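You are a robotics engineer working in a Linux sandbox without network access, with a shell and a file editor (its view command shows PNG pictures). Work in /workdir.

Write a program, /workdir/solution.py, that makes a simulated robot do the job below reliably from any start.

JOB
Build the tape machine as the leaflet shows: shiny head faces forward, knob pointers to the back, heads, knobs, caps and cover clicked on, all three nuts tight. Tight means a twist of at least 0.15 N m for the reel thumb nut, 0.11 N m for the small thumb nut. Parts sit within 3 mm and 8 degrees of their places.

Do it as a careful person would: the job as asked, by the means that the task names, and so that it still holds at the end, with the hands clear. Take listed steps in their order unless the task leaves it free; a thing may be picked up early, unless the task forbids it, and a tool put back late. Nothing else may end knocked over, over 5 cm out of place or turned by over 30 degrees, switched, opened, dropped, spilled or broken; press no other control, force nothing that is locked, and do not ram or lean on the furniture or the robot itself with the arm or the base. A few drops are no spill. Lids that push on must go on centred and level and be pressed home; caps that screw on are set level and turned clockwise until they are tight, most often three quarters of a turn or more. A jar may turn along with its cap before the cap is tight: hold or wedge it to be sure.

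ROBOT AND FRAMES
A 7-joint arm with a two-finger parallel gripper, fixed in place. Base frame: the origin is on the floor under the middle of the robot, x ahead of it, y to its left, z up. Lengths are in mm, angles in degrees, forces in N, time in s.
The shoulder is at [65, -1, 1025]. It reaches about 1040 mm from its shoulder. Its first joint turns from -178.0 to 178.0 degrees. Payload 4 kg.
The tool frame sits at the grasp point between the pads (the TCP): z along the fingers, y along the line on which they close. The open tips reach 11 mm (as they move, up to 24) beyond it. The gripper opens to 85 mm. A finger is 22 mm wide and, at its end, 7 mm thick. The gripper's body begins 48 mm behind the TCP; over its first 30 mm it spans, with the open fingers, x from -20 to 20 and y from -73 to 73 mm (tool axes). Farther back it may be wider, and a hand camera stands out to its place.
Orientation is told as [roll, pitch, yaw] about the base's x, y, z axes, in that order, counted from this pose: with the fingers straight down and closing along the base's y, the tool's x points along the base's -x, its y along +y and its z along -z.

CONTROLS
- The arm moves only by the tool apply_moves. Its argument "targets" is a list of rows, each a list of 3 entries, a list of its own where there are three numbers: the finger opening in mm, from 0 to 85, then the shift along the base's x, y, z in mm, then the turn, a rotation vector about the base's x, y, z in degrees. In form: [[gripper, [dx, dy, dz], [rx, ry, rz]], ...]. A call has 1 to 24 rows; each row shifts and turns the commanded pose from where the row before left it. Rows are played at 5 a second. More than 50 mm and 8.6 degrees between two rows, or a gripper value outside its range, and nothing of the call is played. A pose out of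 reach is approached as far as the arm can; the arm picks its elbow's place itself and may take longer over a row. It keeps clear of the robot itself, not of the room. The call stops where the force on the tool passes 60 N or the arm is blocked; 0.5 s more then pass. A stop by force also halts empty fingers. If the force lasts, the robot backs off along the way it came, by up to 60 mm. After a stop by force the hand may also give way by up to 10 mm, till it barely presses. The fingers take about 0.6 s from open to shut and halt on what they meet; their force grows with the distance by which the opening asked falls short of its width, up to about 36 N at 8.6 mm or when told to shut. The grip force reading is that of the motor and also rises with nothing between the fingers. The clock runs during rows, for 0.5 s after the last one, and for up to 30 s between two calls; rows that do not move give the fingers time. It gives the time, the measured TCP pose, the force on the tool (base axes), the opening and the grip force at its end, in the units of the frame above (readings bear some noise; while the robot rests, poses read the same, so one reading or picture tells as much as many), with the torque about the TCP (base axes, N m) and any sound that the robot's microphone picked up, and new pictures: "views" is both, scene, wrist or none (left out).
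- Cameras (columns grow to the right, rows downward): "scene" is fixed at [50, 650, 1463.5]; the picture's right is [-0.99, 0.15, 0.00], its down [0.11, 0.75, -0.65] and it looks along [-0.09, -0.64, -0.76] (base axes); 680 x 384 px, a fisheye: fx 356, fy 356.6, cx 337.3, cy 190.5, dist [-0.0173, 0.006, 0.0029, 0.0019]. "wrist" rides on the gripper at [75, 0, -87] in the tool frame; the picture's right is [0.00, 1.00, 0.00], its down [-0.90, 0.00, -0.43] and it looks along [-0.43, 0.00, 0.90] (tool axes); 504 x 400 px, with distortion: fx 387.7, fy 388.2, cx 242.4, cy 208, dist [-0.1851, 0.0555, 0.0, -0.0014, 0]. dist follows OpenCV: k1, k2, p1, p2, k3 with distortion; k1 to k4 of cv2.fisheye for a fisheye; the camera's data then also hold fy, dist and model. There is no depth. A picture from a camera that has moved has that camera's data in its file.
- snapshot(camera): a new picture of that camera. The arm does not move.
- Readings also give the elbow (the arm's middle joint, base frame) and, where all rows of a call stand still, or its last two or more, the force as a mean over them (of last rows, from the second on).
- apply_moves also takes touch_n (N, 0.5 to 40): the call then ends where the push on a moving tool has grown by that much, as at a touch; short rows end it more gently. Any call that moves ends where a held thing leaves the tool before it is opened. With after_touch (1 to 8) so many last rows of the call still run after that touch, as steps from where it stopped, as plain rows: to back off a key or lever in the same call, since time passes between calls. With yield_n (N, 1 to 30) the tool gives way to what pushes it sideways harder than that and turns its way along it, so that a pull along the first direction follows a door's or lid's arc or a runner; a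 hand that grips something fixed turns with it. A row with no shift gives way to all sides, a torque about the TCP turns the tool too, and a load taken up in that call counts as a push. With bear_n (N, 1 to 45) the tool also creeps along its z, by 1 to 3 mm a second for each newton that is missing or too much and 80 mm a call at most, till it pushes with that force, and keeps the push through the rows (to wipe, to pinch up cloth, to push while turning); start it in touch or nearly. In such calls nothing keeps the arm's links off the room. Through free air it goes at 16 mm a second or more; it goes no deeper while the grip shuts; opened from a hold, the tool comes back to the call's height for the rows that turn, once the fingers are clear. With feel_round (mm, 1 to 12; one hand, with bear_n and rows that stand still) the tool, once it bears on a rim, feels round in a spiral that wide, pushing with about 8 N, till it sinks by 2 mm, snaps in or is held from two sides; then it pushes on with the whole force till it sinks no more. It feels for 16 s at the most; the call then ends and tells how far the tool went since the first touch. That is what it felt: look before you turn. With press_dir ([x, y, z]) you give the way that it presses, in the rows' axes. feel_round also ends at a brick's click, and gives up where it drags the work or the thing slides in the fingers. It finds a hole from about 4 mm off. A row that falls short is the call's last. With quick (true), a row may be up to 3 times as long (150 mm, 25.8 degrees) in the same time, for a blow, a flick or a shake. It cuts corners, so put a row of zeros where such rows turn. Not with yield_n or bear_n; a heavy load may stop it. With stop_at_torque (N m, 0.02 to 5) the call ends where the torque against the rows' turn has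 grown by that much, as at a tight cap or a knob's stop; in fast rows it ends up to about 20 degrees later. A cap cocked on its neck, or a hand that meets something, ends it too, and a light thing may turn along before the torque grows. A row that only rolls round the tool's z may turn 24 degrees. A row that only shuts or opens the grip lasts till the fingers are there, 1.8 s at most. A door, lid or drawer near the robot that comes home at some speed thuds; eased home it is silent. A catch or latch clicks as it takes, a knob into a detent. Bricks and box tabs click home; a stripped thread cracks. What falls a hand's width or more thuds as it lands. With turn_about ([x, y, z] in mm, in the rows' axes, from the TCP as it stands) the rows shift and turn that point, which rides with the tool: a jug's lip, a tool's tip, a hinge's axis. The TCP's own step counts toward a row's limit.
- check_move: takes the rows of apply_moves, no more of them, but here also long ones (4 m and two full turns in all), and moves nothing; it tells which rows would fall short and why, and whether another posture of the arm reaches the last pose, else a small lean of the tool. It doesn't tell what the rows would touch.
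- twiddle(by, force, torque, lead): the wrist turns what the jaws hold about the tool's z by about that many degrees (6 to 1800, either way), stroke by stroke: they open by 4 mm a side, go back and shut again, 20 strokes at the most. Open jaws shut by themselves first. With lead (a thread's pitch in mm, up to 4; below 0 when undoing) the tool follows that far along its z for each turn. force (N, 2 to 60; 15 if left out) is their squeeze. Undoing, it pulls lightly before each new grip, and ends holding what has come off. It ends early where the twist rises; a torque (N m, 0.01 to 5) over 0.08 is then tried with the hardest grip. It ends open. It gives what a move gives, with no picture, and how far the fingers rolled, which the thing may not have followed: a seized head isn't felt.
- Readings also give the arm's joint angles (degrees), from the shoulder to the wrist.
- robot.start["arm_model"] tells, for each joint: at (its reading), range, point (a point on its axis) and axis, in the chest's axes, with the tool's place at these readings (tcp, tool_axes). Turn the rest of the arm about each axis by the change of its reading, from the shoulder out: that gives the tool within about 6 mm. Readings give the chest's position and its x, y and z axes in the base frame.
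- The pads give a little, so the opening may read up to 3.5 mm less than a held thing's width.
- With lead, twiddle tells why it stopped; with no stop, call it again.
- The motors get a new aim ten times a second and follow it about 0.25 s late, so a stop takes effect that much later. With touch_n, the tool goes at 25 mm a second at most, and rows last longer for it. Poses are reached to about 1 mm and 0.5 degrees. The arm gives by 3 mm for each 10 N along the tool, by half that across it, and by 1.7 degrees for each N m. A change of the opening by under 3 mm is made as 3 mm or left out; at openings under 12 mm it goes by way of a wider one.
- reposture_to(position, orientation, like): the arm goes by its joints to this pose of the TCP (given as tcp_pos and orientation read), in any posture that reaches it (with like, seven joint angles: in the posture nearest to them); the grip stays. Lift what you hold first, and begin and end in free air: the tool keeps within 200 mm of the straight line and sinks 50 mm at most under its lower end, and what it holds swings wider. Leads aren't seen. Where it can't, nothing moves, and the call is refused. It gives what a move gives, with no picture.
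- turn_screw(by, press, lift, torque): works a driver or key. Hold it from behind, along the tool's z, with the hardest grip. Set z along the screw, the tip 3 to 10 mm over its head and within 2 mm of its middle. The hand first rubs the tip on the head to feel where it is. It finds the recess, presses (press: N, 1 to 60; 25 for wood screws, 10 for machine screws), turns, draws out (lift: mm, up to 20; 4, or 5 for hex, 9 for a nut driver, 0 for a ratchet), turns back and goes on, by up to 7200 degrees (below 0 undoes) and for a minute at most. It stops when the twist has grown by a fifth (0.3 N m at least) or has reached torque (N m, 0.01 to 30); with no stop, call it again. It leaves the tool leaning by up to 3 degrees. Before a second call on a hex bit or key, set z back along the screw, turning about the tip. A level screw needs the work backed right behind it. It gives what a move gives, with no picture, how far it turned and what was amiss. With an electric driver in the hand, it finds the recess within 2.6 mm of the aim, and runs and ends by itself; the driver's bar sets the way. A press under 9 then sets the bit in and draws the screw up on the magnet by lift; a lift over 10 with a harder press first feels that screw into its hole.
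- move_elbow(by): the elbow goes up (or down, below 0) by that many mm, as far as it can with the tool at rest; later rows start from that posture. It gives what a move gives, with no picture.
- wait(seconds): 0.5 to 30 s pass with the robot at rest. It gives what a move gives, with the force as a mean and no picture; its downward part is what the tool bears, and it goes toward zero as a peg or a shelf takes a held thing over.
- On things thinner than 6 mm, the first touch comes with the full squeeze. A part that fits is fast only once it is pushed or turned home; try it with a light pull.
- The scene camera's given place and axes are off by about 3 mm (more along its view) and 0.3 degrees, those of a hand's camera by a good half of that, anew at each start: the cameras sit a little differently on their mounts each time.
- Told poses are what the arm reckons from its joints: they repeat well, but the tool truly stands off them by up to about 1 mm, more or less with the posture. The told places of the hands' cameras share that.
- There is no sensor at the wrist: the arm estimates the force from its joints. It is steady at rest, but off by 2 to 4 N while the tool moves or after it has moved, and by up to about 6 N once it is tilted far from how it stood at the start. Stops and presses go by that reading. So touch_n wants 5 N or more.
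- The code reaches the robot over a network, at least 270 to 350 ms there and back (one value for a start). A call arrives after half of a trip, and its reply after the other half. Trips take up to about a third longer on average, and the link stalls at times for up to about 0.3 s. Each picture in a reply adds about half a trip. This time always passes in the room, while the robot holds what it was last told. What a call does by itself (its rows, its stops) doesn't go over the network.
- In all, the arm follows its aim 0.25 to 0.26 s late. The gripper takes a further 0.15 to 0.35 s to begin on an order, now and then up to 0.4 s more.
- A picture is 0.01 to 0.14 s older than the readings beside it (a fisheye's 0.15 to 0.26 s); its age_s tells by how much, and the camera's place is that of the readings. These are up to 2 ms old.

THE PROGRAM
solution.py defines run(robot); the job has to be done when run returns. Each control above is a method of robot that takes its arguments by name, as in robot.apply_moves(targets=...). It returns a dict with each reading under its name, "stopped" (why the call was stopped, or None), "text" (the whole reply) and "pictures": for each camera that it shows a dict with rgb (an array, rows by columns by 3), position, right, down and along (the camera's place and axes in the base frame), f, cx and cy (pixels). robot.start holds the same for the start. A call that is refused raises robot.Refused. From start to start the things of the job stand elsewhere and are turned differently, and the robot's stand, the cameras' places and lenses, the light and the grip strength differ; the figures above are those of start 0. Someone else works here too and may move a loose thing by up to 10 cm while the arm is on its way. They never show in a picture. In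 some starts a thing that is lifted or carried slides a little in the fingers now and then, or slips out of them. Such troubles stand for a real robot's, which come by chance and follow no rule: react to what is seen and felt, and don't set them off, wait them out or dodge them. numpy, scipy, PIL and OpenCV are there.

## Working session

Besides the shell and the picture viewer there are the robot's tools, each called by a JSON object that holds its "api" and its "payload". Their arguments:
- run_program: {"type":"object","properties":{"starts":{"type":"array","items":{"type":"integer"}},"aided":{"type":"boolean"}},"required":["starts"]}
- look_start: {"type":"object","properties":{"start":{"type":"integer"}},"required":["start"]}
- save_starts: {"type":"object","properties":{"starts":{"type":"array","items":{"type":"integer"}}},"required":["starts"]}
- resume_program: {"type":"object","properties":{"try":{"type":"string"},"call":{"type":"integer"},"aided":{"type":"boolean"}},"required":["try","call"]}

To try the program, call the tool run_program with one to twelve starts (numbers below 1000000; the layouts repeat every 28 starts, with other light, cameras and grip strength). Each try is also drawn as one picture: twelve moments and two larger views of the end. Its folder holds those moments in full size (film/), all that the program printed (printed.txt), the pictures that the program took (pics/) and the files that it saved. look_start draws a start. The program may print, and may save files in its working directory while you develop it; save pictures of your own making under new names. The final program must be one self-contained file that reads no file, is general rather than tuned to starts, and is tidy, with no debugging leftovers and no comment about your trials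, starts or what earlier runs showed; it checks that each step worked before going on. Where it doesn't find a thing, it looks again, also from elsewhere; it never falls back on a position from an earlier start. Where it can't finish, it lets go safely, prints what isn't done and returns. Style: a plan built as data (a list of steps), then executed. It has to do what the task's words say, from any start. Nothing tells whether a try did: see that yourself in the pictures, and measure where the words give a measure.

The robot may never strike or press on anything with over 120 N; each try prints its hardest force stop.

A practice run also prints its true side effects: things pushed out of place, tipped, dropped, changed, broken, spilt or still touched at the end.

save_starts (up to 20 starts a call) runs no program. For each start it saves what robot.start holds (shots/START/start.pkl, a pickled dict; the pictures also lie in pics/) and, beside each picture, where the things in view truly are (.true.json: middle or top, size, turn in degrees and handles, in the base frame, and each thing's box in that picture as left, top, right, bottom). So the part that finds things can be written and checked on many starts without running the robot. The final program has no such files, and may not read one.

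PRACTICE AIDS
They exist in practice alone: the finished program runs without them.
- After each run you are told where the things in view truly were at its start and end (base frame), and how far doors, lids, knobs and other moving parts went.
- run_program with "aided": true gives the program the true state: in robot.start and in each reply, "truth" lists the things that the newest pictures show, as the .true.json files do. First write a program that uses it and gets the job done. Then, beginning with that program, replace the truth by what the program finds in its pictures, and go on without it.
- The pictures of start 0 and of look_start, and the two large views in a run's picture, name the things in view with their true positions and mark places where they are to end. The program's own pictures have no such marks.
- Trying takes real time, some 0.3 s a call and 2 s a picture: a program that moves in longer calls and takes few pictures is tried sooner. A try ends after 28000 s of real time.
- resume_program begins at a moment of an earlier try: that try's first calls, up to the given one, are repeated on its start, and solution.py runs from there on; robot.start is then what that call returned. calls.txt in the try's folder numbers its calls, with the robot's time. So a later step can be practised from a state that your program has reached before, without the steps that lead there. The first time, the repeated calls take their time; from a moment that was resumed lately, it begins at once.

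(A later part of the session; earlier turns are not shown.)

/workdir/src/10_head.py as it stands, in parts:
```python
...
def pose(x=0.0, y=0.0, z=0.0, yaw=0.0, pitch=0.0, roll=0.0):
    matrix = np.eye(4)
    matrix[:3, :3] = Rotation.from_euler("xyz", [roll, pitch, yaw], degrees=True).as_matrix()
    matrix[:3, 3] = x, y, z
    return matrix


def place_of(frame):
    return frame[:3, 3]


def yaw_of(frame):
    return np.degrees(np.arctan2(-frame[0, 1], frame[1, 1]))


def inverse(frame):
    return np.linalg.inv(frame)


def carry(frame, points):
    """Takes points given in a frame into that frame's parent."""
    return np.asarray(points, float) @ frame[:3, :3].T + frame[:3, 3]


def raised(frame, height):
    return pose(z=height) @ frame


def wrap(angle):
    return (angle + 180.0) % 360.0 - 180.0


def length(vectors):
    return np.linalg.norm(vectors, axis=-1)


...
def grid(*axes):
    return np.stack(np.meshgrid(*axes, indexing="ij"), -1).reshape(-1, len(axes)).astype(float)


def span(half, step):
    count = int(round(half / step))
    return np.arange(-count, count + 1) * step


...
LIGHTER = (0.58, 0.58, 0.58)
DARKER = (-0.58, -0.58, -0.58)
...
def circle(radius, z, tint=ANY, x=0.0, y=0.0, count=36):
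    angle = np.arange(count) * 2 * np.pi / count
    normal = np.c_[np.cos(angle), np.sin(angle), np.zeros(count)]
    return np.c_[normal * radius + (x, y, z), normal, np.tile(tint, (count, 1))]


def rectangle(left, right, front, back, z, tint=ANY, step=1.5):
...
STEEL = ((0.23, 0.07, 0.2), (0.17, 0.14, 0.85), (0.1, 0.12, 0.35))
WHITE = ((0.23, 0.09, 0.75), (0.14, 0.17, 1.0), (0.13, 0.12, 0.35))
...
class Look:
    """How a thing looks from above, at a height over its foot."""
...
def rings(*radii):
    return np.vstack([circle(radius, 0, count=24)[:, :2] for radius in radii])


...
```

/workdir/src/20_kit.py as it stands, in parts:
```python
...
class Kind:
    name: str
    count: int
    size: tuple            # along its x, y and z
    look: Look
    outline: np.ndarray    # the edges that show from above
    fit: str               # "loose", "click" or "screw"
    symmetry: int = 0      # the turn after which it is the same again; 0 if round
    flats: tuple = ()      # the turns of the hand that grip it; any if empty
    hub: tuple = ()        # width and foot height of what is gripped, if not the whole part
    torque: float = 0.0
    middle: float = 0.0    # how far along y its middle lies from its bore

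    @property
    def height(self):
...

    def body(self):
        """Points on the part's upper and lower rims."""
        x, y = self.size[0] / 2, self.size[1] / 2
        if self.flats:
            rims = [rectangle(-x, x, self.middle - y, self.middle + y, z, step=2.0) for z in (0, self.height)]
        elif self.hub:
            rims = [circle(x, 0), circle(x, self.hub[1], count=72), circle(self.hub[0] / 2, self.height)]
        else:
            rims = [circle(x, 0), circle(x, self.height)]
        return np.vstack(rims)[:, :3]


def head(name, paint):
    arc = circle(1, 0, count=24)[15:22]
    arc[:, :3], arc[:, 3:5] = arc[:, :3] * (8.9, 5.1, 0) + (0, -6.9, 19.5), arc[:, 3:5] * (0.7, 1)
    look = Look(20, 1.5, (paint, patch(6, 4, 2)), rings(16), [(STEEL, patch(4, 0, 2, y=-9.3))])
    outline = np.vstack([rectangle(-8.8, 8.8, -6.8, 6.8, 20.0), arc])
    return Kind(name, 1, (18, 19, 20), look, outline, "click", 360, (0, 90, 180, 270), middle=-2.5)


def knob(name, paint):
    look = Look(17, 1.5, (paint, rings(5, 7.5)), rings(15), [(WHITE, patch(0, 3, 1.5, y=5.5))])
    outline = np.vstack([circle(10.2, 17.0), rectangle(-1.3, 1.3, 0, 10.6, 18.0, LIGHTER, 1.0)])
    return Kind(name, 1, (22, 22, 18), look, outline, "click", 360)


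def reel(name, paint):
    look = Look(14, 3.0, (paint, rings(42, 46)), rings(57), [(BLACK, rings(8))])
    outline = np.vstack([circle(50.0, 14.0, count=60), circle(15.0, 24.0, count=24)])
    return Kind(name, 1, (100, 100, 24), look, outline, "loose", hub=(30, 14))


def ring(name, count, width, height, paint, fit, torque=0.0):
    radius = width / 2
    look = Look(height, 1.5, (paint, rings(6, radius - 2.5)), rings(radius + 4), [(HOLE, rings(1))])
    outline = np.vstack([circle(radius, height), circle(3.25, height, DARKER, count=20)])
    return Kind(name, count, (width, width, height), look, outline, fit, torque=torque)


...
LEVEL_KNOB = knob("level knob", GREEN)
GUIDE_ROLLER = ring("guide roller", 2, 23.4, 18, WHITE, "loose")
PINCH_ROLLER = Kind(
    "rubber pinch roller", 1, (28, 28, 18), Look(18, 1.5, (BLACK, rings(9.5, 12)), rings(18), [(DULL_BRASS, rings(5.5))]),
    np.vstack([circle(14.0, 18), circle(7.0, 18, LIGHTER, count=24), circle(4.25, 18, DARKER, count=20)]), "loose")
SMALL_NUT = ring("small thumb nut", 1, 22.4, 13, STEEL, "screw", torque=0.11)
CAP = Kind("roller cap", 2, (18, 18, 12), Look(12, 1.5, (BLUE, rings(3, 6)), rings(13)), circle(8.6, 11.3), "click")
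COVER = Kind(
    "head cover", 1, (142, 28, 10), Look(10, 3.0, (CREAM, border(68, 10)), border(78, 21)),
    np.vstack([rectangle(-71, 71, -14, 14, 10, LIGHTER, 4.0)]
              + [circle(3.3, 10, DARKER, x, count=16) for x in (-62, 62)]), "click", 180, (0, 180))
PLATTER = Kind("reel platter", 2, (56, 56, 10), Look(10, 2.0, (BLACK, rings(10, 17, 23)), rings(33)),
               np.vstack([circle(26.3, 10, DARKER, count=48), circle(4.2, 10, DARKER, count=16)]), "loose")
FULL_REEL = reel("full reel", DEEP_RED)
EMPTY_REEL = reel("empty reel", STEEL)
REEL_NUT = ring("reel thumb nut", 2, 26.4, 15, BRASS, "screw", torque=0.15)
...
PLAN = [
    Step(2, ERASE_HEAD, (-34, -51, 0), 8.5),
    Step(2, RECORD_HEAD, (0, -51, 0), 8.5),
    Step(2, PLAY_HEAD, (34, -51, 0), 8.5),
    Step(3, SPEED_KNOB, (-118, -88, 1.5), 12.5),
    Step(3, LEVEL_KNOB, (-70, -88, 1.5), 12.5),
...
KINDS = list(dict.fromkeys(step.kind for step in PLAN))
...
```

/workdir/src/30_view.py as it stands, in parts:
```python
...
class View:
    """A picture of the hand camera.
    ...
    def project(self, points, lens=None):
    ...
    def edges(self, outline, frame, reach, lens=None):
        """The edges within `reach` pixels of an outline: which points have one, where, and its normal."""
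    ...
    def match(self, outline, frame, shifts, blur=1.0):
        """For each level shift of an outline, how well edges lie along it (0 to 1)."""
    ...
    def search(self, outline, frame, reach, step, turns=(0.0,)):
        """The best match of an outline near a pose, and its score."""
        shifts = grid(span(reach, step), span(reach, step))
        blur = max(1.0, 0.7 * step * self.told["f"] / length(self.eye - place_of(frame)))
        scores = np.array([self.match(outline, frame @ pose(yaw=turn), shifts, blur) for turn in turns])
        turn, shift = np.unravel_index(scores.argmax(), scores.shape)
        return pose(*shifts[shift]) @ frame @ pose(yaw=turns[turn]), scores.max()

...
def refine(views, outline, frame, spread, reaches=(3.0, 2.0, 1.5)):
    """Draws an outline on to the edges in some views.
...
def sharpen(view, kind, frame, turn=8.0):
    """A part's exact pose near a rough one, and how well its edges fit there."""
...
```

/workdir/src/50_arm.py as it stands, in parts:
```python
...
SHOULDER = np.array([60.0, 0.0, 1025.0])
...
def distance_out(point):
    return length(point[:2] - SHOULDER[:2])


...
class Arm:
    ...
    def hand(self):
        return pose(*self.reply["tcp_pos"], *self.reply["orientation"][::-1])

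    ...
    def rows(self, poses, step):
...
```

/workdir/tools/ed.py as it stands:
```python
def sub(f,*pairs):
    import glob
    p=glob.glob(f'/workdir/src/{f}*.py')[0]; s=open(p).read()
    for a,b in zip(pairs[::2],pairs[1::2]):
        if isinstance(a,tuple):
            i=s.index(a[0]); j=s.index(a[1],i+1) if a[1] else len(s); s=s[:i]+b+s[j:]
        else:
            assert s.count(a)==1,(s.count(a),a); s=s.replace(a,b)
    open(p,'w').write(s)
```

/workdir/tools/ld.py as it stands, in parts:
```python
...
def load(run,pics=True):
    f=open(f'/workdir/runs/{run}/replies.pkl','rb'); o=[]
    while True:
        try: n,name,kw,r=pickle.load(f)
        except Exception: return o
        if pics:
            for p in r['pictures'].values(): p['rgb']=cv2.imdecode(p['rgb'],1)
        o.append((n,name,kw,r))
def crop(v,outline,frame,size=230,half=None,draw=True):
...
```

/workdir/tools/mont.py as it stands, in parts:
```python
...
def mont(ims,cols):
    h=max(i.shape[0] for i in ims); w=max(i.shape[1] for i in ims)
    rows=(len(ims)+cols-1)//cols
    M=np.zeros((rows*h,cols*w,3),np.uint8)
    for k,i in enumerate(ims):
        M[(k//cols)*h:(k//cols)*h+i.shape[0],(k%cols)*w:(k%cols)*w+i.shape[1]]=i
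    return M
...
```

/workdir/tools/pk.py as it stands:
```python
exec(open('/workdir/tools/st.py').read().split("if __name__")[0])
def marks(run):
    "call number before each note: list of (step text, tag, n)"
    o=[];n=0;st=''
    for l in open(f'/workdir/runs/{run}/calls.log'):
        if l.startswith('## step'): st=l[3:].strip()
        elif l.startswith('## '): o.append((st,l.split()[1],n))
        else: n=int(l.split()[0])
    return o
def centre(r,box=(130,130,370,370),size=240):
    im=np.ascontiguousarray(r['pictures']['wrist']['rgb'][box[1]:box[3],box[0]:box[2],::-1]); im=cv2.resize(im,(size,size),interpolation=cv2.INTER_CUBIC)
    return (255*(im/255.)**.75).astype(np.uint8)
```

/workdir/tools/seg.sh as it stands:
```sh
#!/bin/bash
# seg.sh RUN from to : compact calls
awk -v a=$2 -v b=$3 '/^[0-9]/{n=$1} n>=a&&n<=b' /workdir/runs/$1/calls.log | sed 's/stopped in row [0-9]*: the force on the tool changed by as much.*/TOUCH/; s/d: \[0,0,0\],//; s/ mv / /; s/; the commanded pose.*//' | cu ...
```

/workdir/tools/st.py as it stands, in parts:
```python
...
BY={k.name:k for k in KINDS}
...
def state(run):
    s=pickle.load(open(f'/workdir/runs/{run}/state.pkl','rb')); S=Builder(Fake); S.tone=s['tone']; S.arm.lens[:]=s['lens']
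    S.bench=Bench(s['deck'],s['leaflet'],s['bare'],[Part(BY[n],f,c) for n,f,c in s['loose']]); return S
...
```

```bash
cd /workdir; cat > /tmp/q.py <<'E'
exec(open('/workdir/tools/pk.py').read())
ims=[]
for run,st in (('017_start2801','record'),('017_start2808','playback'),('017_start2810','playback'),('017_start2811','record'),('017_start2804','record')):
    R=load(run); M=[m for m in marks(run) if st in m[0]]
    low=[m[2] for m in M if m[1]=='low'][-1]; sl=[m[2] for m in M if m[1]=='slide'][0]; 
    for n in (low,sl):
        r=R[n][3]; ims.append(centre(r,(150,170,340,360),250)); 
        t=[t for t in r['truth'] if st in t['name']]; h=pose(*r['tcp_pos'],*r['orientation'][::-1])
        if t: print(run,n,carry(inverse(h),t[0]['centre']),round(wrap(t[0]['yaw']-yaw_of(h))),t[0].get('tilt'))
cv2.imwrite('/workdir/v/a.png',mont(ims[::2]+ims[1::2],5))
E
python3 /tmp/q.py
```

```text
017_start2801 51 [  0.31   1.53 -17.09] -180 0
017_start2801 57 [  1.09  -0.22 -15.6 ] -180 0
017_start2808 97 [ -0.61  -0.32 -16.5 ] 180 0
017_start2808 100 [ -0.57  -0.31 -16.8 ] 180 0
017_start2811 58 [  1.79   1.52 -16.01] 0 0
017_start2811 61 [  7.16   0.66 -16.18] 1 4
017_start2804 57 [  0.2   -1.91 -15.6 ] 0 0
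017_start2804 61 [ -0.    -0.53 -15.8 ] 0 0
```

View /workdir/v/a.png

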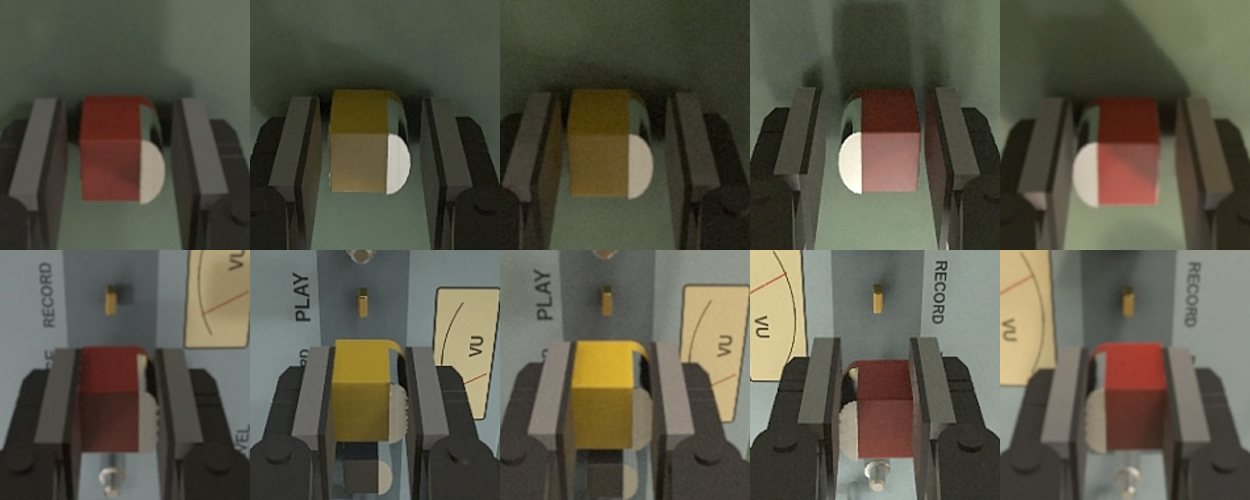

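```bash
cd /workdir; cat > /tmp/q.py <<'E'
exec(open('/workdir/tools/pk.py').read())
import re
rat=[];N=0
for k in range(2801,2813):
    run=f'017_start{k}'; R=load(run,False); n=0; held=None; out=[]
    for l in open(f'/workdir/runs/{run}/calls.log'):
        if l.startswith('## step'): kind=[q for q in KINDS if l.strip().endswith(q.name)][-1] if 'pinch' not in l else PINCH_ROLLER
        elif l.startswith('## held'): held=np.array(re.search(r'\[(.*?)\]',l)[1].split(),float)
        elif l.startswith('## slide') and held is not None:
            r=R[n][3]; h=pose(*r['tcp_pos'],*r['orientation'][::-1]); t=[t for t in r.get('truth') or [] if t['name']==kind.name]; N+=1
            t=min(t,key=lambda t:length(carry(inverse(h),t['centre']))) if t else None
            s=l.split()[2:6]
            if t and length(carry(inverse(h),t['centre']))<40:
                d=carry(inverse(h),t['centre'])-(held[0],0,held[2]+kind.height/2)
                if abs(d[0])>1.3 or abs(d[2])>1.3 or float(s[0])!=0 or t.get('tilt',0)>1: out.append(f"{kind.name[:9]}@{n} x{d[0]:.1f} z{d[2]:.1f} t{t.get('tilt')} m{s[0]}")
            elif float(s[0])!=0: out.append(f'{kind.name[:9]}@{n} ? m{s[0]}')
            held=None
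        elif l[0]!='#': n=int(l.split()[0])
    print(k,'; '.join(out))
    for i,(n,name,kw,r) in enumerate(R):
        if kw.get('bear_n')==24 and R[i-1][2].get('bear_n')==16 and r['gripper_width']>5:
            p=np.array(r['tcp_pos']); u=(p[:2]-SHOULDER[:2])/distance_out(p); F=np.array(r['force'])-R[i-2][3]['force']
            rat.append((distance_out(p),F[:2]@u/F[2],np.cross(u,F[:2])/F[2]))
print(N); rat=np.array(sorted(rat))
for c in np.array_split(rat,6): print(np.median(c,0),c.std(0))
E
python3 /tmp/q.py 2>&1 | grep -v Warn
```

```text
  rat.append((distance_out(p),F[:2]@u/F[2],np.cross(u,F[:2])/F[2]))
2801 erase hea@29 x0.7 z0.8 t1 m-1.0; speed kno@116 x-2.6 z0.2 t0 m2.75; level kno@151 x-2.1 z0.6 t1 m3.25; guide rol@183 x-0.1 z-0.1 t0 m1.25; rubber pi@222 x1.4 z0.1 t0 m0.0; roller ca@271 x1.8 z0.1 t1 m0.0; roller ca@295 x-0.2 z0.5 t1 m0.75; reel plat@380 x1.5 z0.0 t0 m1.0; full reel@409 x1.5 z0.2 t1 m0.0; empty ree@440 x2.9 z0.3 t0 m0.0
2802 record he@155 x0.7 z0.6 t0 m-1.0; playback @193 x-0.5 z0.0 t0 m1.25; speed kno@217 x0.8 z-0.4 t0 m-1.0; rubber pi@298 x-0.3 z-0.2 t1 m0.75; roller ca@369 x0.9 z0.3 t1 m10.75; reel plat@462 x1.4 z0.2 t0 m0.0; full reel@488 x1.7 z-0.3 t0 m0.0
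2803 erase hea@41 x-0.4 z0.2 t0 m1.0; speed kno@123 x-1.8 z-0.1 t1 m1.5; roller ca@359 x0.4 z-0.0 t0 m9.75; head cove@407 ? m8.25; head cove@421 ? m10.25; reel plat@468 x-0.8 z-0.4 t1 m1.5; reel thum@533 x-1.6 z-0.6 t1 m0.0
2804 erase hea@26 x2.0 z0.1 t0 m0.0; speed kno@121 x-0.6 z0.8 t1 m-1.0; guide rol@194 x0.0 z0.6 t0 m0.75; rubber pi@210 x1.5 z0.1 t1 m-1.0; reel plat@324 x1.6 z0.2 t0 m0.0; full reel@365 x2.2 z-0.5 t0 m0.0; empty ree@391 x2.3 z0.2 t1 m0.0
2805 playback @103 x-0.9 z0.4 t1 m1.25; speed kno@126 x0.7 z0.5 t0 m-1.0; small thu@233 x-0.3 z0.5 t1 m-1.0; reel plat@334 x-0.2 z-0.2 t0 m0.5
2806 erase hea@27 x-1.1 z-0.1 t0 m1.75; record he@56 x-2.0 z-0.6 t0 m2.5; speed kno@103 x0.1 z0.2 t1 m-1.0; level kno@127 x-1.6 z0.0 t0 m0.0; guide rol@151 x-0.9 z0.1 t0 m1.25; guide rol@171 x0.5 z-0.0 t1 m-1.0; rubber pi@188 x-1.5 z-0.2 t1 m1.0; roller ca@248 x1.8 z-0.2 t1 m0.0; empty ree@339 x2.4 z-0.8 t1 m0.0; reel thum@362 x-1.4 z-0.4 t1 m1.0; reel thum@385 x2.2 z-2.1 t0 m0.0
2807 record he@50 x-0.3 z0.1 t1 m2.0; speed kno@108 x-1.6 z0.2 t1 m0.0; guide rol@237 x-1.3 z-0.7 t0 m2.25; guide rol@254 x0.0 z-0.3 t0 m-0.75; roller ca@347 x1.3 z-0.3 t0 m8.0; reel plat@402 x-1.2 z0.4 t1 m1.0; full reel@432 x-2.1 z6.4 t7 m0.0; reel thum@534 x1.0 z-2.5 t1 m0.0; reel thum@560 x-1.5 z-0.4 t0 m0.0
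2808 playback @100 x-0.5 z-0.2 t0 m2.0; speed kno@133 x-1.8 z-0.4 t0 m0.0; level kno@176 x0.4 z0.1 t0 m-1.0; guide rol@203 x-1.2 z0.1 t1 m0.75; rubber pi@233 x0.7 z0.0 t0 m-1.0; small thu@250 ? m-0.75; roller ca@298 x0.1 z0.1 t0 m0.5; reel plat@363 x-0.4 z-0.3 t0 m1.0; full reel@380 x1.5 z0.5 t1 m0.0; empty ree@394 x1.4 z0.0 t0 m0.0; reel thum@434 x0.3 z0.4 t1 m-1.0
2809 erase hea@40 x-0.3 z-0.7 t1 m1.25; guide rol@253 x0.1 z-0.3 t0 m0.5; roller ca@355 x-1.0 z0.5 t1 m0.5; reel plat@403 x0.8 z-0.1 t1 m0.75; reel plat@428 x0.1 z-0.3 t0 m1.25; empty ree@472 x1.9 z0.3 t0 m0.0; reel thum@497 x1.3 z0.1 t1 m-1.0; reel thum@520 x0.9 z0.3 t0 m-0.75
2810 playback @87 ? m1.5; speed kno@120 x-2.0 z0.7 t0 m0.0; level kno@146 x0.5 z0.2 t1 m4.75; guide rol@177 x0.7 z0.4 t0 m-1.0; guide rol@193 x-1.1 z0.1 t1 m2.75; rubber pi@209 x1.1 z0.7 t1 m-1.0; roller ca@334 x2.5 z0.2 t0 m9.0; roller ca@357 x0.7 z0.7 t0 m8.75; reel plat@427 x-0.5 z-0.1 t0 m1.5; reel plat@445 x0.7 z-0.4 t0 m1.0; full reel@459 x2.4 z0.6 t0 m0.0; empty ree@473 x3.2 z0.4 t1 m0.0; reel thum@487 x-0.1 z-0.2 t0 m1.25
2811 erase hea@38 x-0.3 z0.4 t1 m1.5; record he@61 x6.9 z-0.1 t4 m9.75; playback @94 x0.1 z0.7 t1 m-1.0; level kno@168 x0.0 z-0.4 t1 m-1.0; roller ca@262 x0.9 z-0.3 t0 m11.75; roller ca@291 x0.1 z-0.6 t0 m-0.75; reel plat@421 x2.1 z-0.2 t1 m-0.75; reel plat@438 x0.1 z0.2 t0 m1.0; full reel@468 x2.5 z-0.1 t0 m0.0; reel thum@522 x0.7 z0.4 t0 m-1.0
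2812 playback @100 ? m1.0; speed kno@135 x-2.2 z0.1 t0 m0.0; level kno@171 x-1.6 z-0.4 t1 m0.0; guide rol@209 x-0.4 z-0.6 t0 m0.75; rubber pi@225 x-0.6 z0.5 t1 m-1.0; empty ree@398 x1.5 z0.1 t1 m0.0
209
[342.    -0.18   0.  ] [22.24  0.05  0.06]
[420.99  -0.24  -0.02] [11.84  0.07  0.07]
[459.34  -0.3   -0.03] [9.79 0.06 0.08]
[478.52  -0.31  -0.05] [7.87 0.11 0.06]
[566.21  -0.36  -0.01] [36.69  0.12  0.05]
[655.03  -0.44  -0.01] [18.84  0.3   0.04]
```

```bash
cd /workdir
cat > tools/ih.py <<'E'
exec(open('/workdir/tools/pk.py').read())
import re
def vec(l,i=0): return np.array(re.findall(r'\[(.*?)\]',l)[i].split(),float)
def build(runs):
    D=[]
    for run in runs:
        R=load(run); lens=pickle.load(open(f'/workdir/runs/{run}/state.pkl','rb'))['lens']; n=0; e=None
        for l in open(f'/workdir/runs/{run}/calls.log'):
            if l.startswith('## step'): kind=[s.kind for s in PLAN if str(s)==l[3:].strip()][0]; e=None
            elif l.startswith('## low'): low=n
            elif l.startswith('## held'): e=dict(run=run,kind=kind.name,held=vec(l),lens=lens,low=R[low][3],slide=0)
            elif l.startswith('## slide') and e:
                e['slide']+=float(l.split()[2])
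                if 'carry' not in e: e['carry']=R[n][3]; e['n']=n
            elif l.startswith('## at') and e: e['at']=vec(l); e['hand']=pose(*R[n][3]['tcp_pos'],*R[n][3]['orientation'][::-1])
            elif l.startswith('## result') and e and 'at' in e:
                e['result']=R[n][3]; e['ok']=float(l.split()[-1])>.38
                e['true']=e['held']-(*e['at'][:2],0); D.append(e); e=None
            elif l[0]!='#': n=int(l.split()[0])
    for e in D:
        for k in('low','carry','result'): e[k]={**e[k],'pictures':{'wrist':{**e[k]['pictures']['wrist'],'rgb':cv2.imencode('.png',e[k]['pictures']['wrist']['rgb'])[1]}}}
    pickle.dump(D,open('/workdir/dev/inhand.pkl','wb')); print(len(D))
def get():
    D=pickle.load(open('/workdir/dev/inhand.pkl','rb')); return [e for e in D if e['ok']]
def vw(e,k):
    r=e[k]; return View({**r,'pictures':{'wrist':{**r['pictures']['wrist'],'rgb':cv2.imdecode(r['pictures']['wrist']['rgb'],1)}}},e['lens'])
E
cat > /tmp/q.py <<'E'
exec(open('/workdir/tools/ih.py').read())
build([f'017_start{k}' for k in range(2801,2813)])
D=get(); ims=[]
for name in ('erase head','speed knob','level knob','guide roller','rubber pinch roller','small thumb nut','roller cap','reel thumb nut'):
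    k=BY[name]; E=[e for e in D if e['kind']==name]
    for e in E[1:7:2]:
        v=vw(e,'carry'); f=v.hand@pose(*e['true'],180 if e['held'][1]<-1 else 0)
        o=np.vstack([k.outline[:,:3],k.body()[:len(k.body())//2]])
        ims.append(crop(v,o,f,215,55))
cv2.imwrite('/workdir/v/a.png',mont(ims,6))
E
python3 /tmp/q.py
```

```text
Traceback (most recent call last):
  File "/tmp/q.py", line 2, in <module>
    build([f'017_start{k}' for k in range(2801,2813)])
    ~~~~~^^^^^^^^^^^^^^^^^^^^^^^^^^^^^^^^^^^^^^^^^^^^^
  File "<string>", line 15, in build
KeyError: 'tcp_pos'
```

View /workdir/v/a.png

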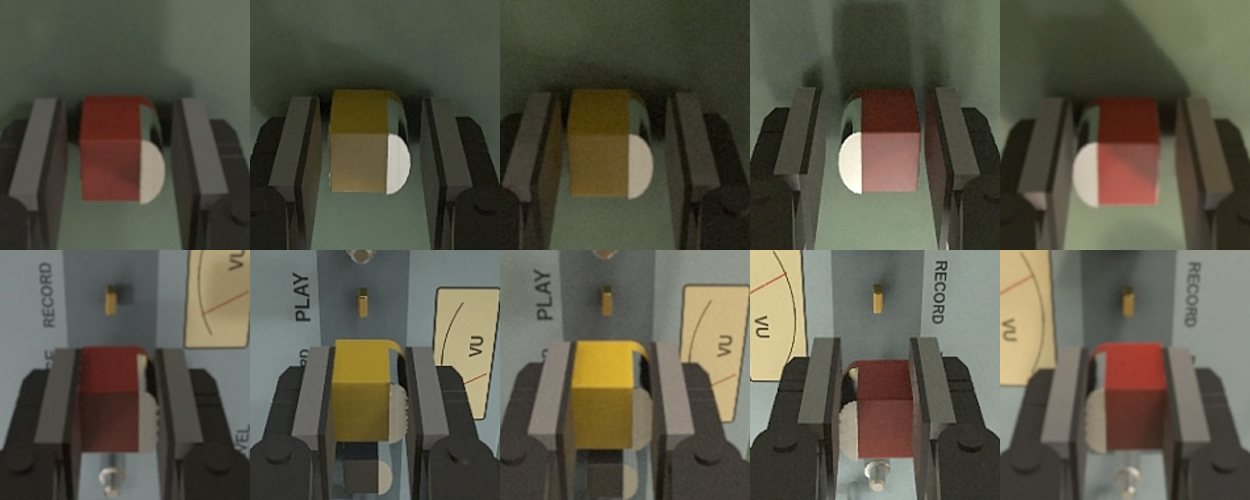

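```bash
cd /workdir; sed -i "s/; e\['hand'\]=pose(.*$//" tools/ih.py; python3 /tmp/q.py
```

```text
202
```

View /workdir/v/a.png

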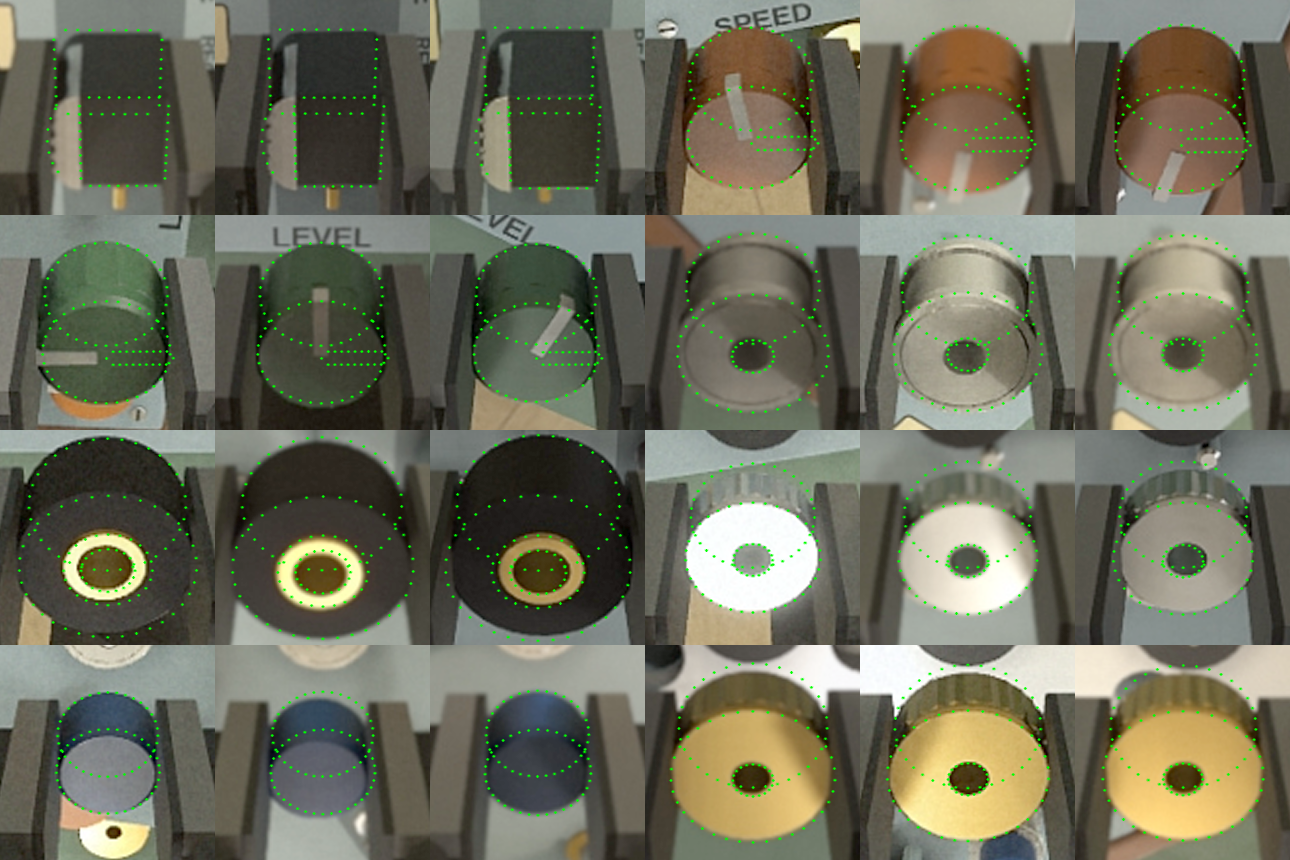

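```bash
cd /workdir; cat > /tmp/q.py <<'E'
exec(open('/workdir/tools/ih.py').read())
D=get()
def arcs(r,z,side): 
    c=circle(r,z,count=72); return c[side*c[:,3]>.5]
for name,items in {'speed knob':[(10.2,17),(10.8,0)],'level knob':[(10.2,17),(10.8,0)],'guide roller':[(11.5,18),(3.25,18),(11.5,0)],'rubber pinch roller':[(14,18),(7,18.5),(4.25,18.5),(14,0)],
  'small thumb nut':[(11.2,13),(3.25,13),(11.2,3)],'roller cap':[(8.6,11.3),(9,0)],'reel thumb nut':[(13.2,15),(3.25,15),(13.2,3)],'reel platter':[(26.3,10),(4.2,10),(28,0)],'full reel':[(50,14),(15,24),(4.2,24),(50,0)],'empty reel':[(50,14),(15,24),(4.2,24),(50,0)]}.items():
    E=[e for e in D if e['kind']==name]; V=[(vw(e,'carry'),e) for e in E]; s=''
    for r,z in items:
        for side in (-1,1)[:1 if z<5 else 2]:
            o=arcs(r,z,side); ds=[]
            for v,e in V:
                f=v.hand@pose(*e['true']); ed=v.edges(o,f,4)
                if ed[0].sum()>5:
                    p=v.project(carry(f,o[ed[0],:3])); q=v.project(carry(f,o[ed[0],:3]+o[ed[0],3:6]))
                    ds.append(np.median(((ed[1]-p)*ed[2]).sum(1)/((q-p)*ed[2]).sum(1)))
            s+=f" [{r},{z} {'near' if side<0 else 'far'} {np.median(ds):+.2f}~{np.subtract(*np.percentile(ds,[75,25])):.2f} n{len(ds)}]" if ds else ' [-]'
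    print(name,len(E),s)
ims=[]
for name in ('head cover','reel platter','full reel','empty reel'):
    k=BY[name]; E=[e for e in D if e['kind']==name]
    for e in E[1:4:2]:
        v=vw(e,'carry'); f=v.hand@pose(*e['true']); ims.append(crop(v,np.vstack([k.outline[:,:3],k.body()[:36]]),f,320,190))
cv2.imwrite('/workdir/v/a.png',mont(ims,4))
E
python3 /tmp/q.py
```

```text
speed knob 12  [10.2,17 near -0.93~0.35 n11] [10.2,17 far +0.56~0.94 n12] [10.8,0 near +0.13~0.83 n11]
level knob 9  [10.2,17 near -0.78~0.42 n8] [10.2,17 far +0.45~0.42 n8] [10.8,0 near +0.24~0.39 n8]
guide roller 24  [11.5,18 near +0.19~0.38 n24] [11.5,18 far -0.17~0.99 n24] [3.25,18 near +0.31~0.37 n24] [3.25,18 far -0.08~0.46 n24] [11.5,0 near -1.15~0.39 n24]
rubber pinch roller 12  [14,18 near +0.03~0.42 n9] [14,18 far -0.45~0.50 n12] [7,18.5 near -0.31~0.23 n12] [7,18.5 far -0.68~0.56 n12] [4.25,18.5 near +0.23~0.47 n12] [4.25,18.5 far -0.13~0.45 n12] [14,0 near -0.28~0.35 n12]
small thumb nut 11  [11.2,13 near -0.05~0.49 n11] [11.2,13 far -0.25~0.37 n11] [3.25,13 near +0.02~0.44 n11] [3.25,13 far -0.12~0.54 n11] [11.2,3 near +0.06~0.37 n11]
roller cap 22  [8.6,11.3 near -1.08~0.44 n21] [8.6,11.3 far -0.20~0.67 n22] [9,0 near -0.05~0.50 n22]
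reel thumb nut 24  [13.2,15 near +0.07~0.34 n24] [13.2,15 far -0.09~0.55 n24] [3.25,15 near -0.12~0.54 n24] [3.25,15 far +0.02~0.53 n23] [13.2,3 near -0.07~0.44 n24]
reel platter 23  [26.3,10 near +0.32~0.67 n23] [26.3,10 far -0.44~0.52 n23] [4.2,10 near +0.28~0.52 n23] [4.2,10 far -0.25~0.48 n23] [28,0 near -0.43~0.59 n23]
full reel 11  [50,14 near +0.83~0.26 n11] [50,14 far -2.14~0.16 n9] [15,24 near -0.22~0.52 n11] [15,24 far -0.45~0.76 n11] [4.2,24 near -0.14~0.65 n11] [4.2,24 far +0.59~0.67 n11] [50,0 near +0.34~0.54 n11]
empty reel 11  [50,14 near +0.58~0.34 n11] [50,14 far -1.79~0.62 n8] [15,24 near -0.72~0.34 n11] [15,24 far -0.22~1.27 n11] [4.2,24 near -0.37~1.35 n11] [4.2,24 far +0.69~1.09 n11] [50,0 near -0.65~0.39 n11]
```

View /workdir/v/a.png

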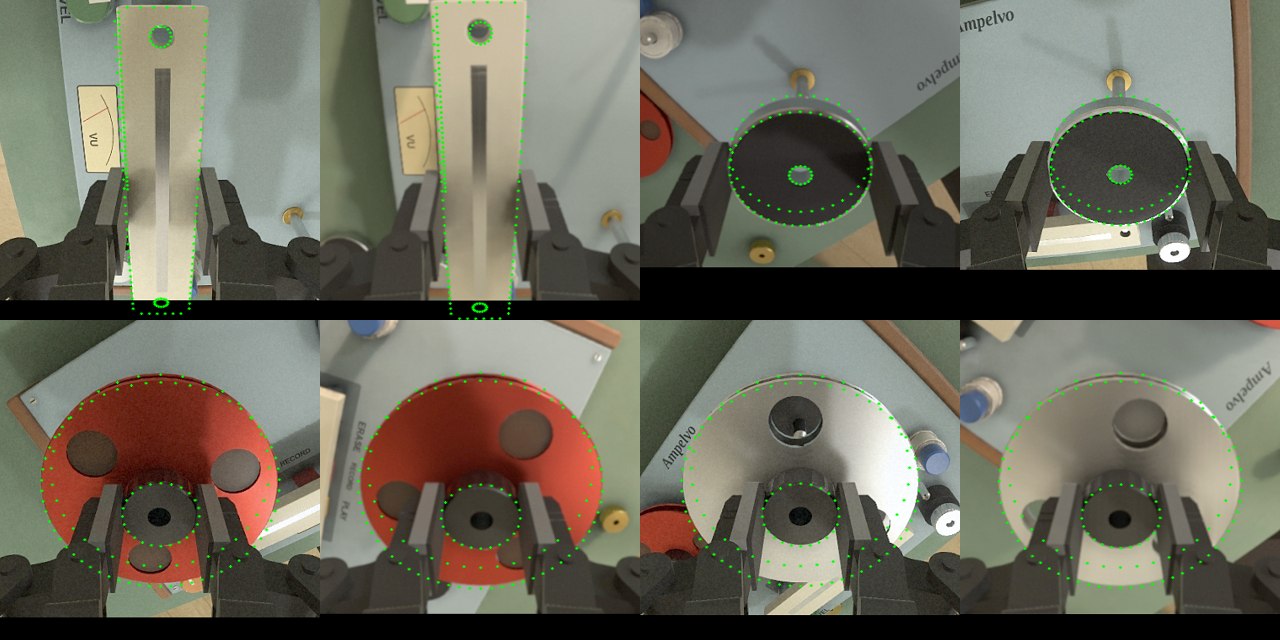

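```bash
cd /workdir; cat > /tmp/e.py <<'E'
exec(open('/workdir/tools/ed.py').read())
sub('20','''    fit: str               # "loose"''','''    skirt: np.ndarray      # its lower edges, which show from their own side
    fit: str               # "loose"''',
'''    def body(self):''','''    def edges(self, frame, eye):
        """The edges that show from a place when the part has a pose."""
        sight = carry(inverse(frame), eye) - self.skirt[:, :3]
        return np.vstack([self.outline, self.skirt[(sight * self.skirt[:, 3:6]).sum(1) > 0.2 * length(sight)]])

    def body(self):''',
'''    return Kind(name, 1, (18, 19, 20), look, outline, "click", 360,''','''    skirt = rectangle(-8.8, 8.8, -6.8, 6.8, 0, step=1.0)
    return Kind(name, 1, (18, 19, 20), look, outline, skirt[skirt[:, 4] >= 0], "click", 360,''',
'''circle(10.2, 17.0), rectangle(-1.3, 1.3, 0, 10.6, 18.0, LIGHTER, 1.0)])
    return Kind(name, 1, (22, 22, 18), look, outline, "click", 360)''','''circle(10.0, 18.0), rectangle(-1.3, 1.3, 0, 10.6, 18.4, LIGHTER, 1.0)])
    return Kind(name, 1, (22, 22, 18), look, outline, circle(11, 0), "click", 360)''',
'Look(17, 1.5, (paint, rings(5, 7.5))','Look(18, 1.5, (paint, rings(5, 7.5))',
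'''circle(50.0, 14.0, count=60), circle(15.0, 24.0, count=24)])
    return Kind(name, 1, (100, 100, 24), look, outline, "loose"''','''circle(50.2, 12.4, count=60), circle(14.6, 24.0, count=24)])
    return Kind(name, 1, (100, 100, 24), look, outline, circle(50, 0), "loose"''',
'Look(14, 3.0, (paint','Look(12.4, 3.0, (paint',
'''    radius = width / 2
''','''    radius = width / 2
''',
'''look, outline, fit, torque=torque)''','''look, outline, circle(radius, 3 if torque else 2), fit, torque=torque)''',
'2, 23.4, 18, WHITE','2, 23.0, 18, WHITE','1, 22.4, 13, STEEL','1, 22.2, 13, STEEL',
'''np.vstack([circle(14.0, 18), circle(7.0, 18, LIGHTER, count=24), circle(4.25, 18, DARKER, count=20)]), "loose")''',
'''np.vstack([circle(13.8, 17.7), circle(6.5, 18.3, LIGHTER, count=24), circle(4.3, 18.3, DARKER, count=20)]),
    circle(13.8, 0), "loose")''',
'''rings(13)), circle(8.6, 11.3), "click")''','''rings(13)),
           circle(7.9, 12), circle(9, 0), "click")''',
'''for x in (-62, 62)]), "click", 180''','''for x in (-62, 62)]),
    rectangle(-71, 71, -14, 14, 0, step=4.0), "click", 180''',
'''np.vstack([circle(26.3, 10, DARKER, count=48), circle(4.2, 10, DARKER, count=16)]), "loose")''',
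'''np.vstack([circle(26.3, 9.6, DARKER, count=48), circle(4.2, 9.6, count=16)]),
               circle(27.6, 0), "loose")''')
E
python3 /tmp/e.py; cat > /tmp/q.py <<'E'
exec(open('/workdir/tools/ih.py').read())
D=get()
def est(v,k,f0):
    o=k.edges(f0,v.eye); res=[]
    for z in np.arange(2,-9,-1.):
        f=raised(f0,z); sh=(grid(span(9,.4),span(1.2,.4),[0])@v.hand[:3,:3].T)[:,:2]
        sc=np.array([v.match(o,f@pose(yaw=t),sh) for t in (span(24,4) if k.symmetry and not k.flats else (0,))]); t,i=np.unravel_index(sc.argmax(),sc.shape)
        res.append((z,sc.max(),pose(*sh[i])@f@pose(yaw=span(24,4)[t] if len(sc)>1 else 0)))
    return o,res
for k in KINDS:
    E=[e for e in D if e['kind']==k.name]; rows=[]
    for e in E:
        v=vw(e,'carry'); yaw=0 if e['held'][1]>-1 else 180
        if k.symmetry and not k.flats:
            l=vw(e,'low'); f,_=sharpen(l,k,l.hand@pose(*e['held']),180); yaw=yaw_of(inverse(l.hand)@f)
        elif k.flats and abs(e['held'][1])<1 and k is not COVER: continue
        f0=v.hand@pose(*e['held'],yaw); o,res=est(v,k,f0); z0=res[2]; zb=max(res,key=lambda r:r[1])
        f=refine([v],o,z0[2],(1,1,0,3*bool(k.symmetry)),(2.,1.5)); g=refine([v],o,zb[2],(1,1,2,3*bool(k.symmetry)),(2.,1.5))
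        d=place_of(inverse(v.hand)@f)-e['true']; dg=place_of(inverse(v.hand)@g)-e['true']
        rows.append((*d[:2],*(e['held']-e['true'])[:2],dg[2],z0[1],zb[1]-z0[1],zb[0],wrap(yaw_of(f)-yaw_of(f0))))
    r=np.array(rows); print(f'{k.name[:12]:12} n{len(r)} fit',np.median(r[:,:2],0),r[:,:2].std(0),'nominal',np.median(r[:,2:4],0),r[:,2:4].std(0),f'z {np.median(r[:,4]):.1f}+-{r[:,4].std():.1f} score {r[:,5].min():.2f} gain {r[:,6].max():.2f} yaw',np.abs(r[:,8]).max().round(1))
    for e,x in zip(E,rows):
        if abs(x[0])>1.1 or x[6]>.06: print('      ',e['run'][-4:],e['n'],np.array(x))
E
python3 /tmp/q.py
```

```text
erase head   n11 fit [0.02 0.01] [0.19 0.16] nominal [0.   0.25] [0.91 0.63] z -1.6+-0.3 score 0.63 gain 0.07 yaw 0.4
       2811 38 [ 0.24  0.01  0.55  0.14 -2.1   0.66  0.07 -3.   -0.42]
record head  n10 fit [0.09 0.  ] [0.42 0.18] nominal [ 0.03 -0.05] [0.84 0.58] z -1.4+-0.5 score 0.63 gain 0.04 yaw 0.4
playback hea n10 fit [ 0.04 -0.03] [0.2  0.15] nominal [ 0.21 -0.19] [0.63 0.67] z 0.0+-0.6 score 0.62 gain 0.01 yaw 0.6
speed knob   n12 fit [ 0.04 -0.26] [1.16 0.5 ] nominal [ 0.29 -0.11] [0.84 0.64] z -0.6+-0.5 score 0.51 gain 0.02 yaw 11.8
       2801 116 [-3.37 -0.45 -0.37 -0.56 -0.63  0.59  0.   -1.   -0.36]
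       2803 123 [-2.19  0.69 -0.86  0.42 -1.35  0.53  0.01 -1.   -0.24]
level knob   n9 fit [ 0.1  -0.15] [1.14 0.6 ] nominal [ 0.06 -0.25] [1.02 0.48] z -0.4+-0.6 score 0.57 gain 0.02 yaw 5.4
       2801 151 [-3.49  0.05 -0.35  0.15 -0.58  0.59  0.01 -1.   -0.28]
guide roller n24 fit [-0.12 -0.19] [0.36 0.32] nominal [-0.11 -0.27] [0.73 0.61] z -0.1+-2.6 score 0.52 gain 0.08 yaw 0.0
       2805 177 [-0.27 -0.28 -0.1  -0.48 -3.28  0.52  0.08 -3.    0.  ]
rubber pinch n12 fit [-0.05 -0.05] [0.35 0.37] nominal [-0.24 -0.02] [0.57 0.68] z 0.2+-0.4 score 0.75 gain 0.01 yaw 0.0
small thumb  n11 fit [-0.07 -0.01] [0.41 0.3 ] nominal [-0.21  0.12] [0.4 0.5] z -0.5+-0.5 score 0.64 gain 0.01 yaw 0.0
roller cap   n22 fit [ 0.1  -0.03] [0.55 0.57] nominal [-0.29 -0.12] [0.76 0.56] z -0.5+-0.8 score 0.57 gain 0.07 yaw 0.0
       2803 359 [ 1.23 -0.86  0.1   0.07 -0.5   0.69  0.    0.    0.  ]
       2807 347 [ 1.12 -1.19 -1.24 -0.92 -0.57  0.61  0.   -1.    0.  ]
       2810 334 [ 1.62  1.31 -0.57  0.17 -0.52  0.75  0.   -1.    0.  ]
       2811 291 [-0.17 -0.54 -1.4  -0.16 -1.71  0.57  0.07 -2.    0.  ]
head cover   n9 fit [-0.29  0.29] [0.46 0.34] nominal [-0.33  0.1 ] [0.43 0.62] z -0.1+-0.3 score 0.31 gain 0.06 yaw 0.7
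reel platter n23 fit [-0.01 -0.22] [0.41 0.4 ] nominal [-0.22 -0.25] [0.49 0.53] z -0.3+-0.4 score 0.70 gain 0.07 yaw 0.0
       2806 295 [ 0.53  0.34 -0.64 -0.01 -0.86  0.74  0.07 -1.    0.  ]
full reel    n11 fit [-0.91  0.07] [0.49 0.5 ] nominal [-0.92 -0.37] [0.71 0.42] z -0.6+-0.4 score 0.59 gain 0.04 yaw 0.0
       2805 364 [-1.28 -0.26 -1.34 -0.62 -0.24  0.61  0.    0.    0.  ]
       2806 325 [-1.1   0.83 -0.99 -0.43 -0.94  0.66  0.   -1.    0.  ]
       2809 458 [-1.63 -0.52 -0.56 -0.71  0.09  0.59  0.    0.    0.  ]
       2811 468 [-1.61 -0.64 -2.89 -0.49 -1.07  0.6   0.04 -1.    0.  ]
empty reel   n11 fit [ 0.09 -0.38] [0.93 0.47] nominal [-0.89 -0.5 ] [0.86 0.7 ] z -0.4+-0.5 score 0.54 gain 0.09 yaw 0.0
       2802 516 [-1.28 -0.42 -1.79  0.44  0.03  0.59  0.    0.    0.  ]
       2806 339 [-1.01  0.97 -2.63  0.29 -1.49  0.56  0.09 -1.    0.  ]
       2811 484 [-1.91 -0.33 -2.24  0.31 -1.03  0.62  0.01 -1.    0.  ]
reel thumb n n24 fit [ 0.08 -0.03] [0.57 0.24] nominal [-0.07 -0.05] [0.68 0.77] z -1.1+-0.8 score 0.59 gain 0.11 yaw 0.0
       2806 385 [-1.73  0.03 -2.3   0.46 -3.92  0.72  0.11 -5.    0.  ]
```

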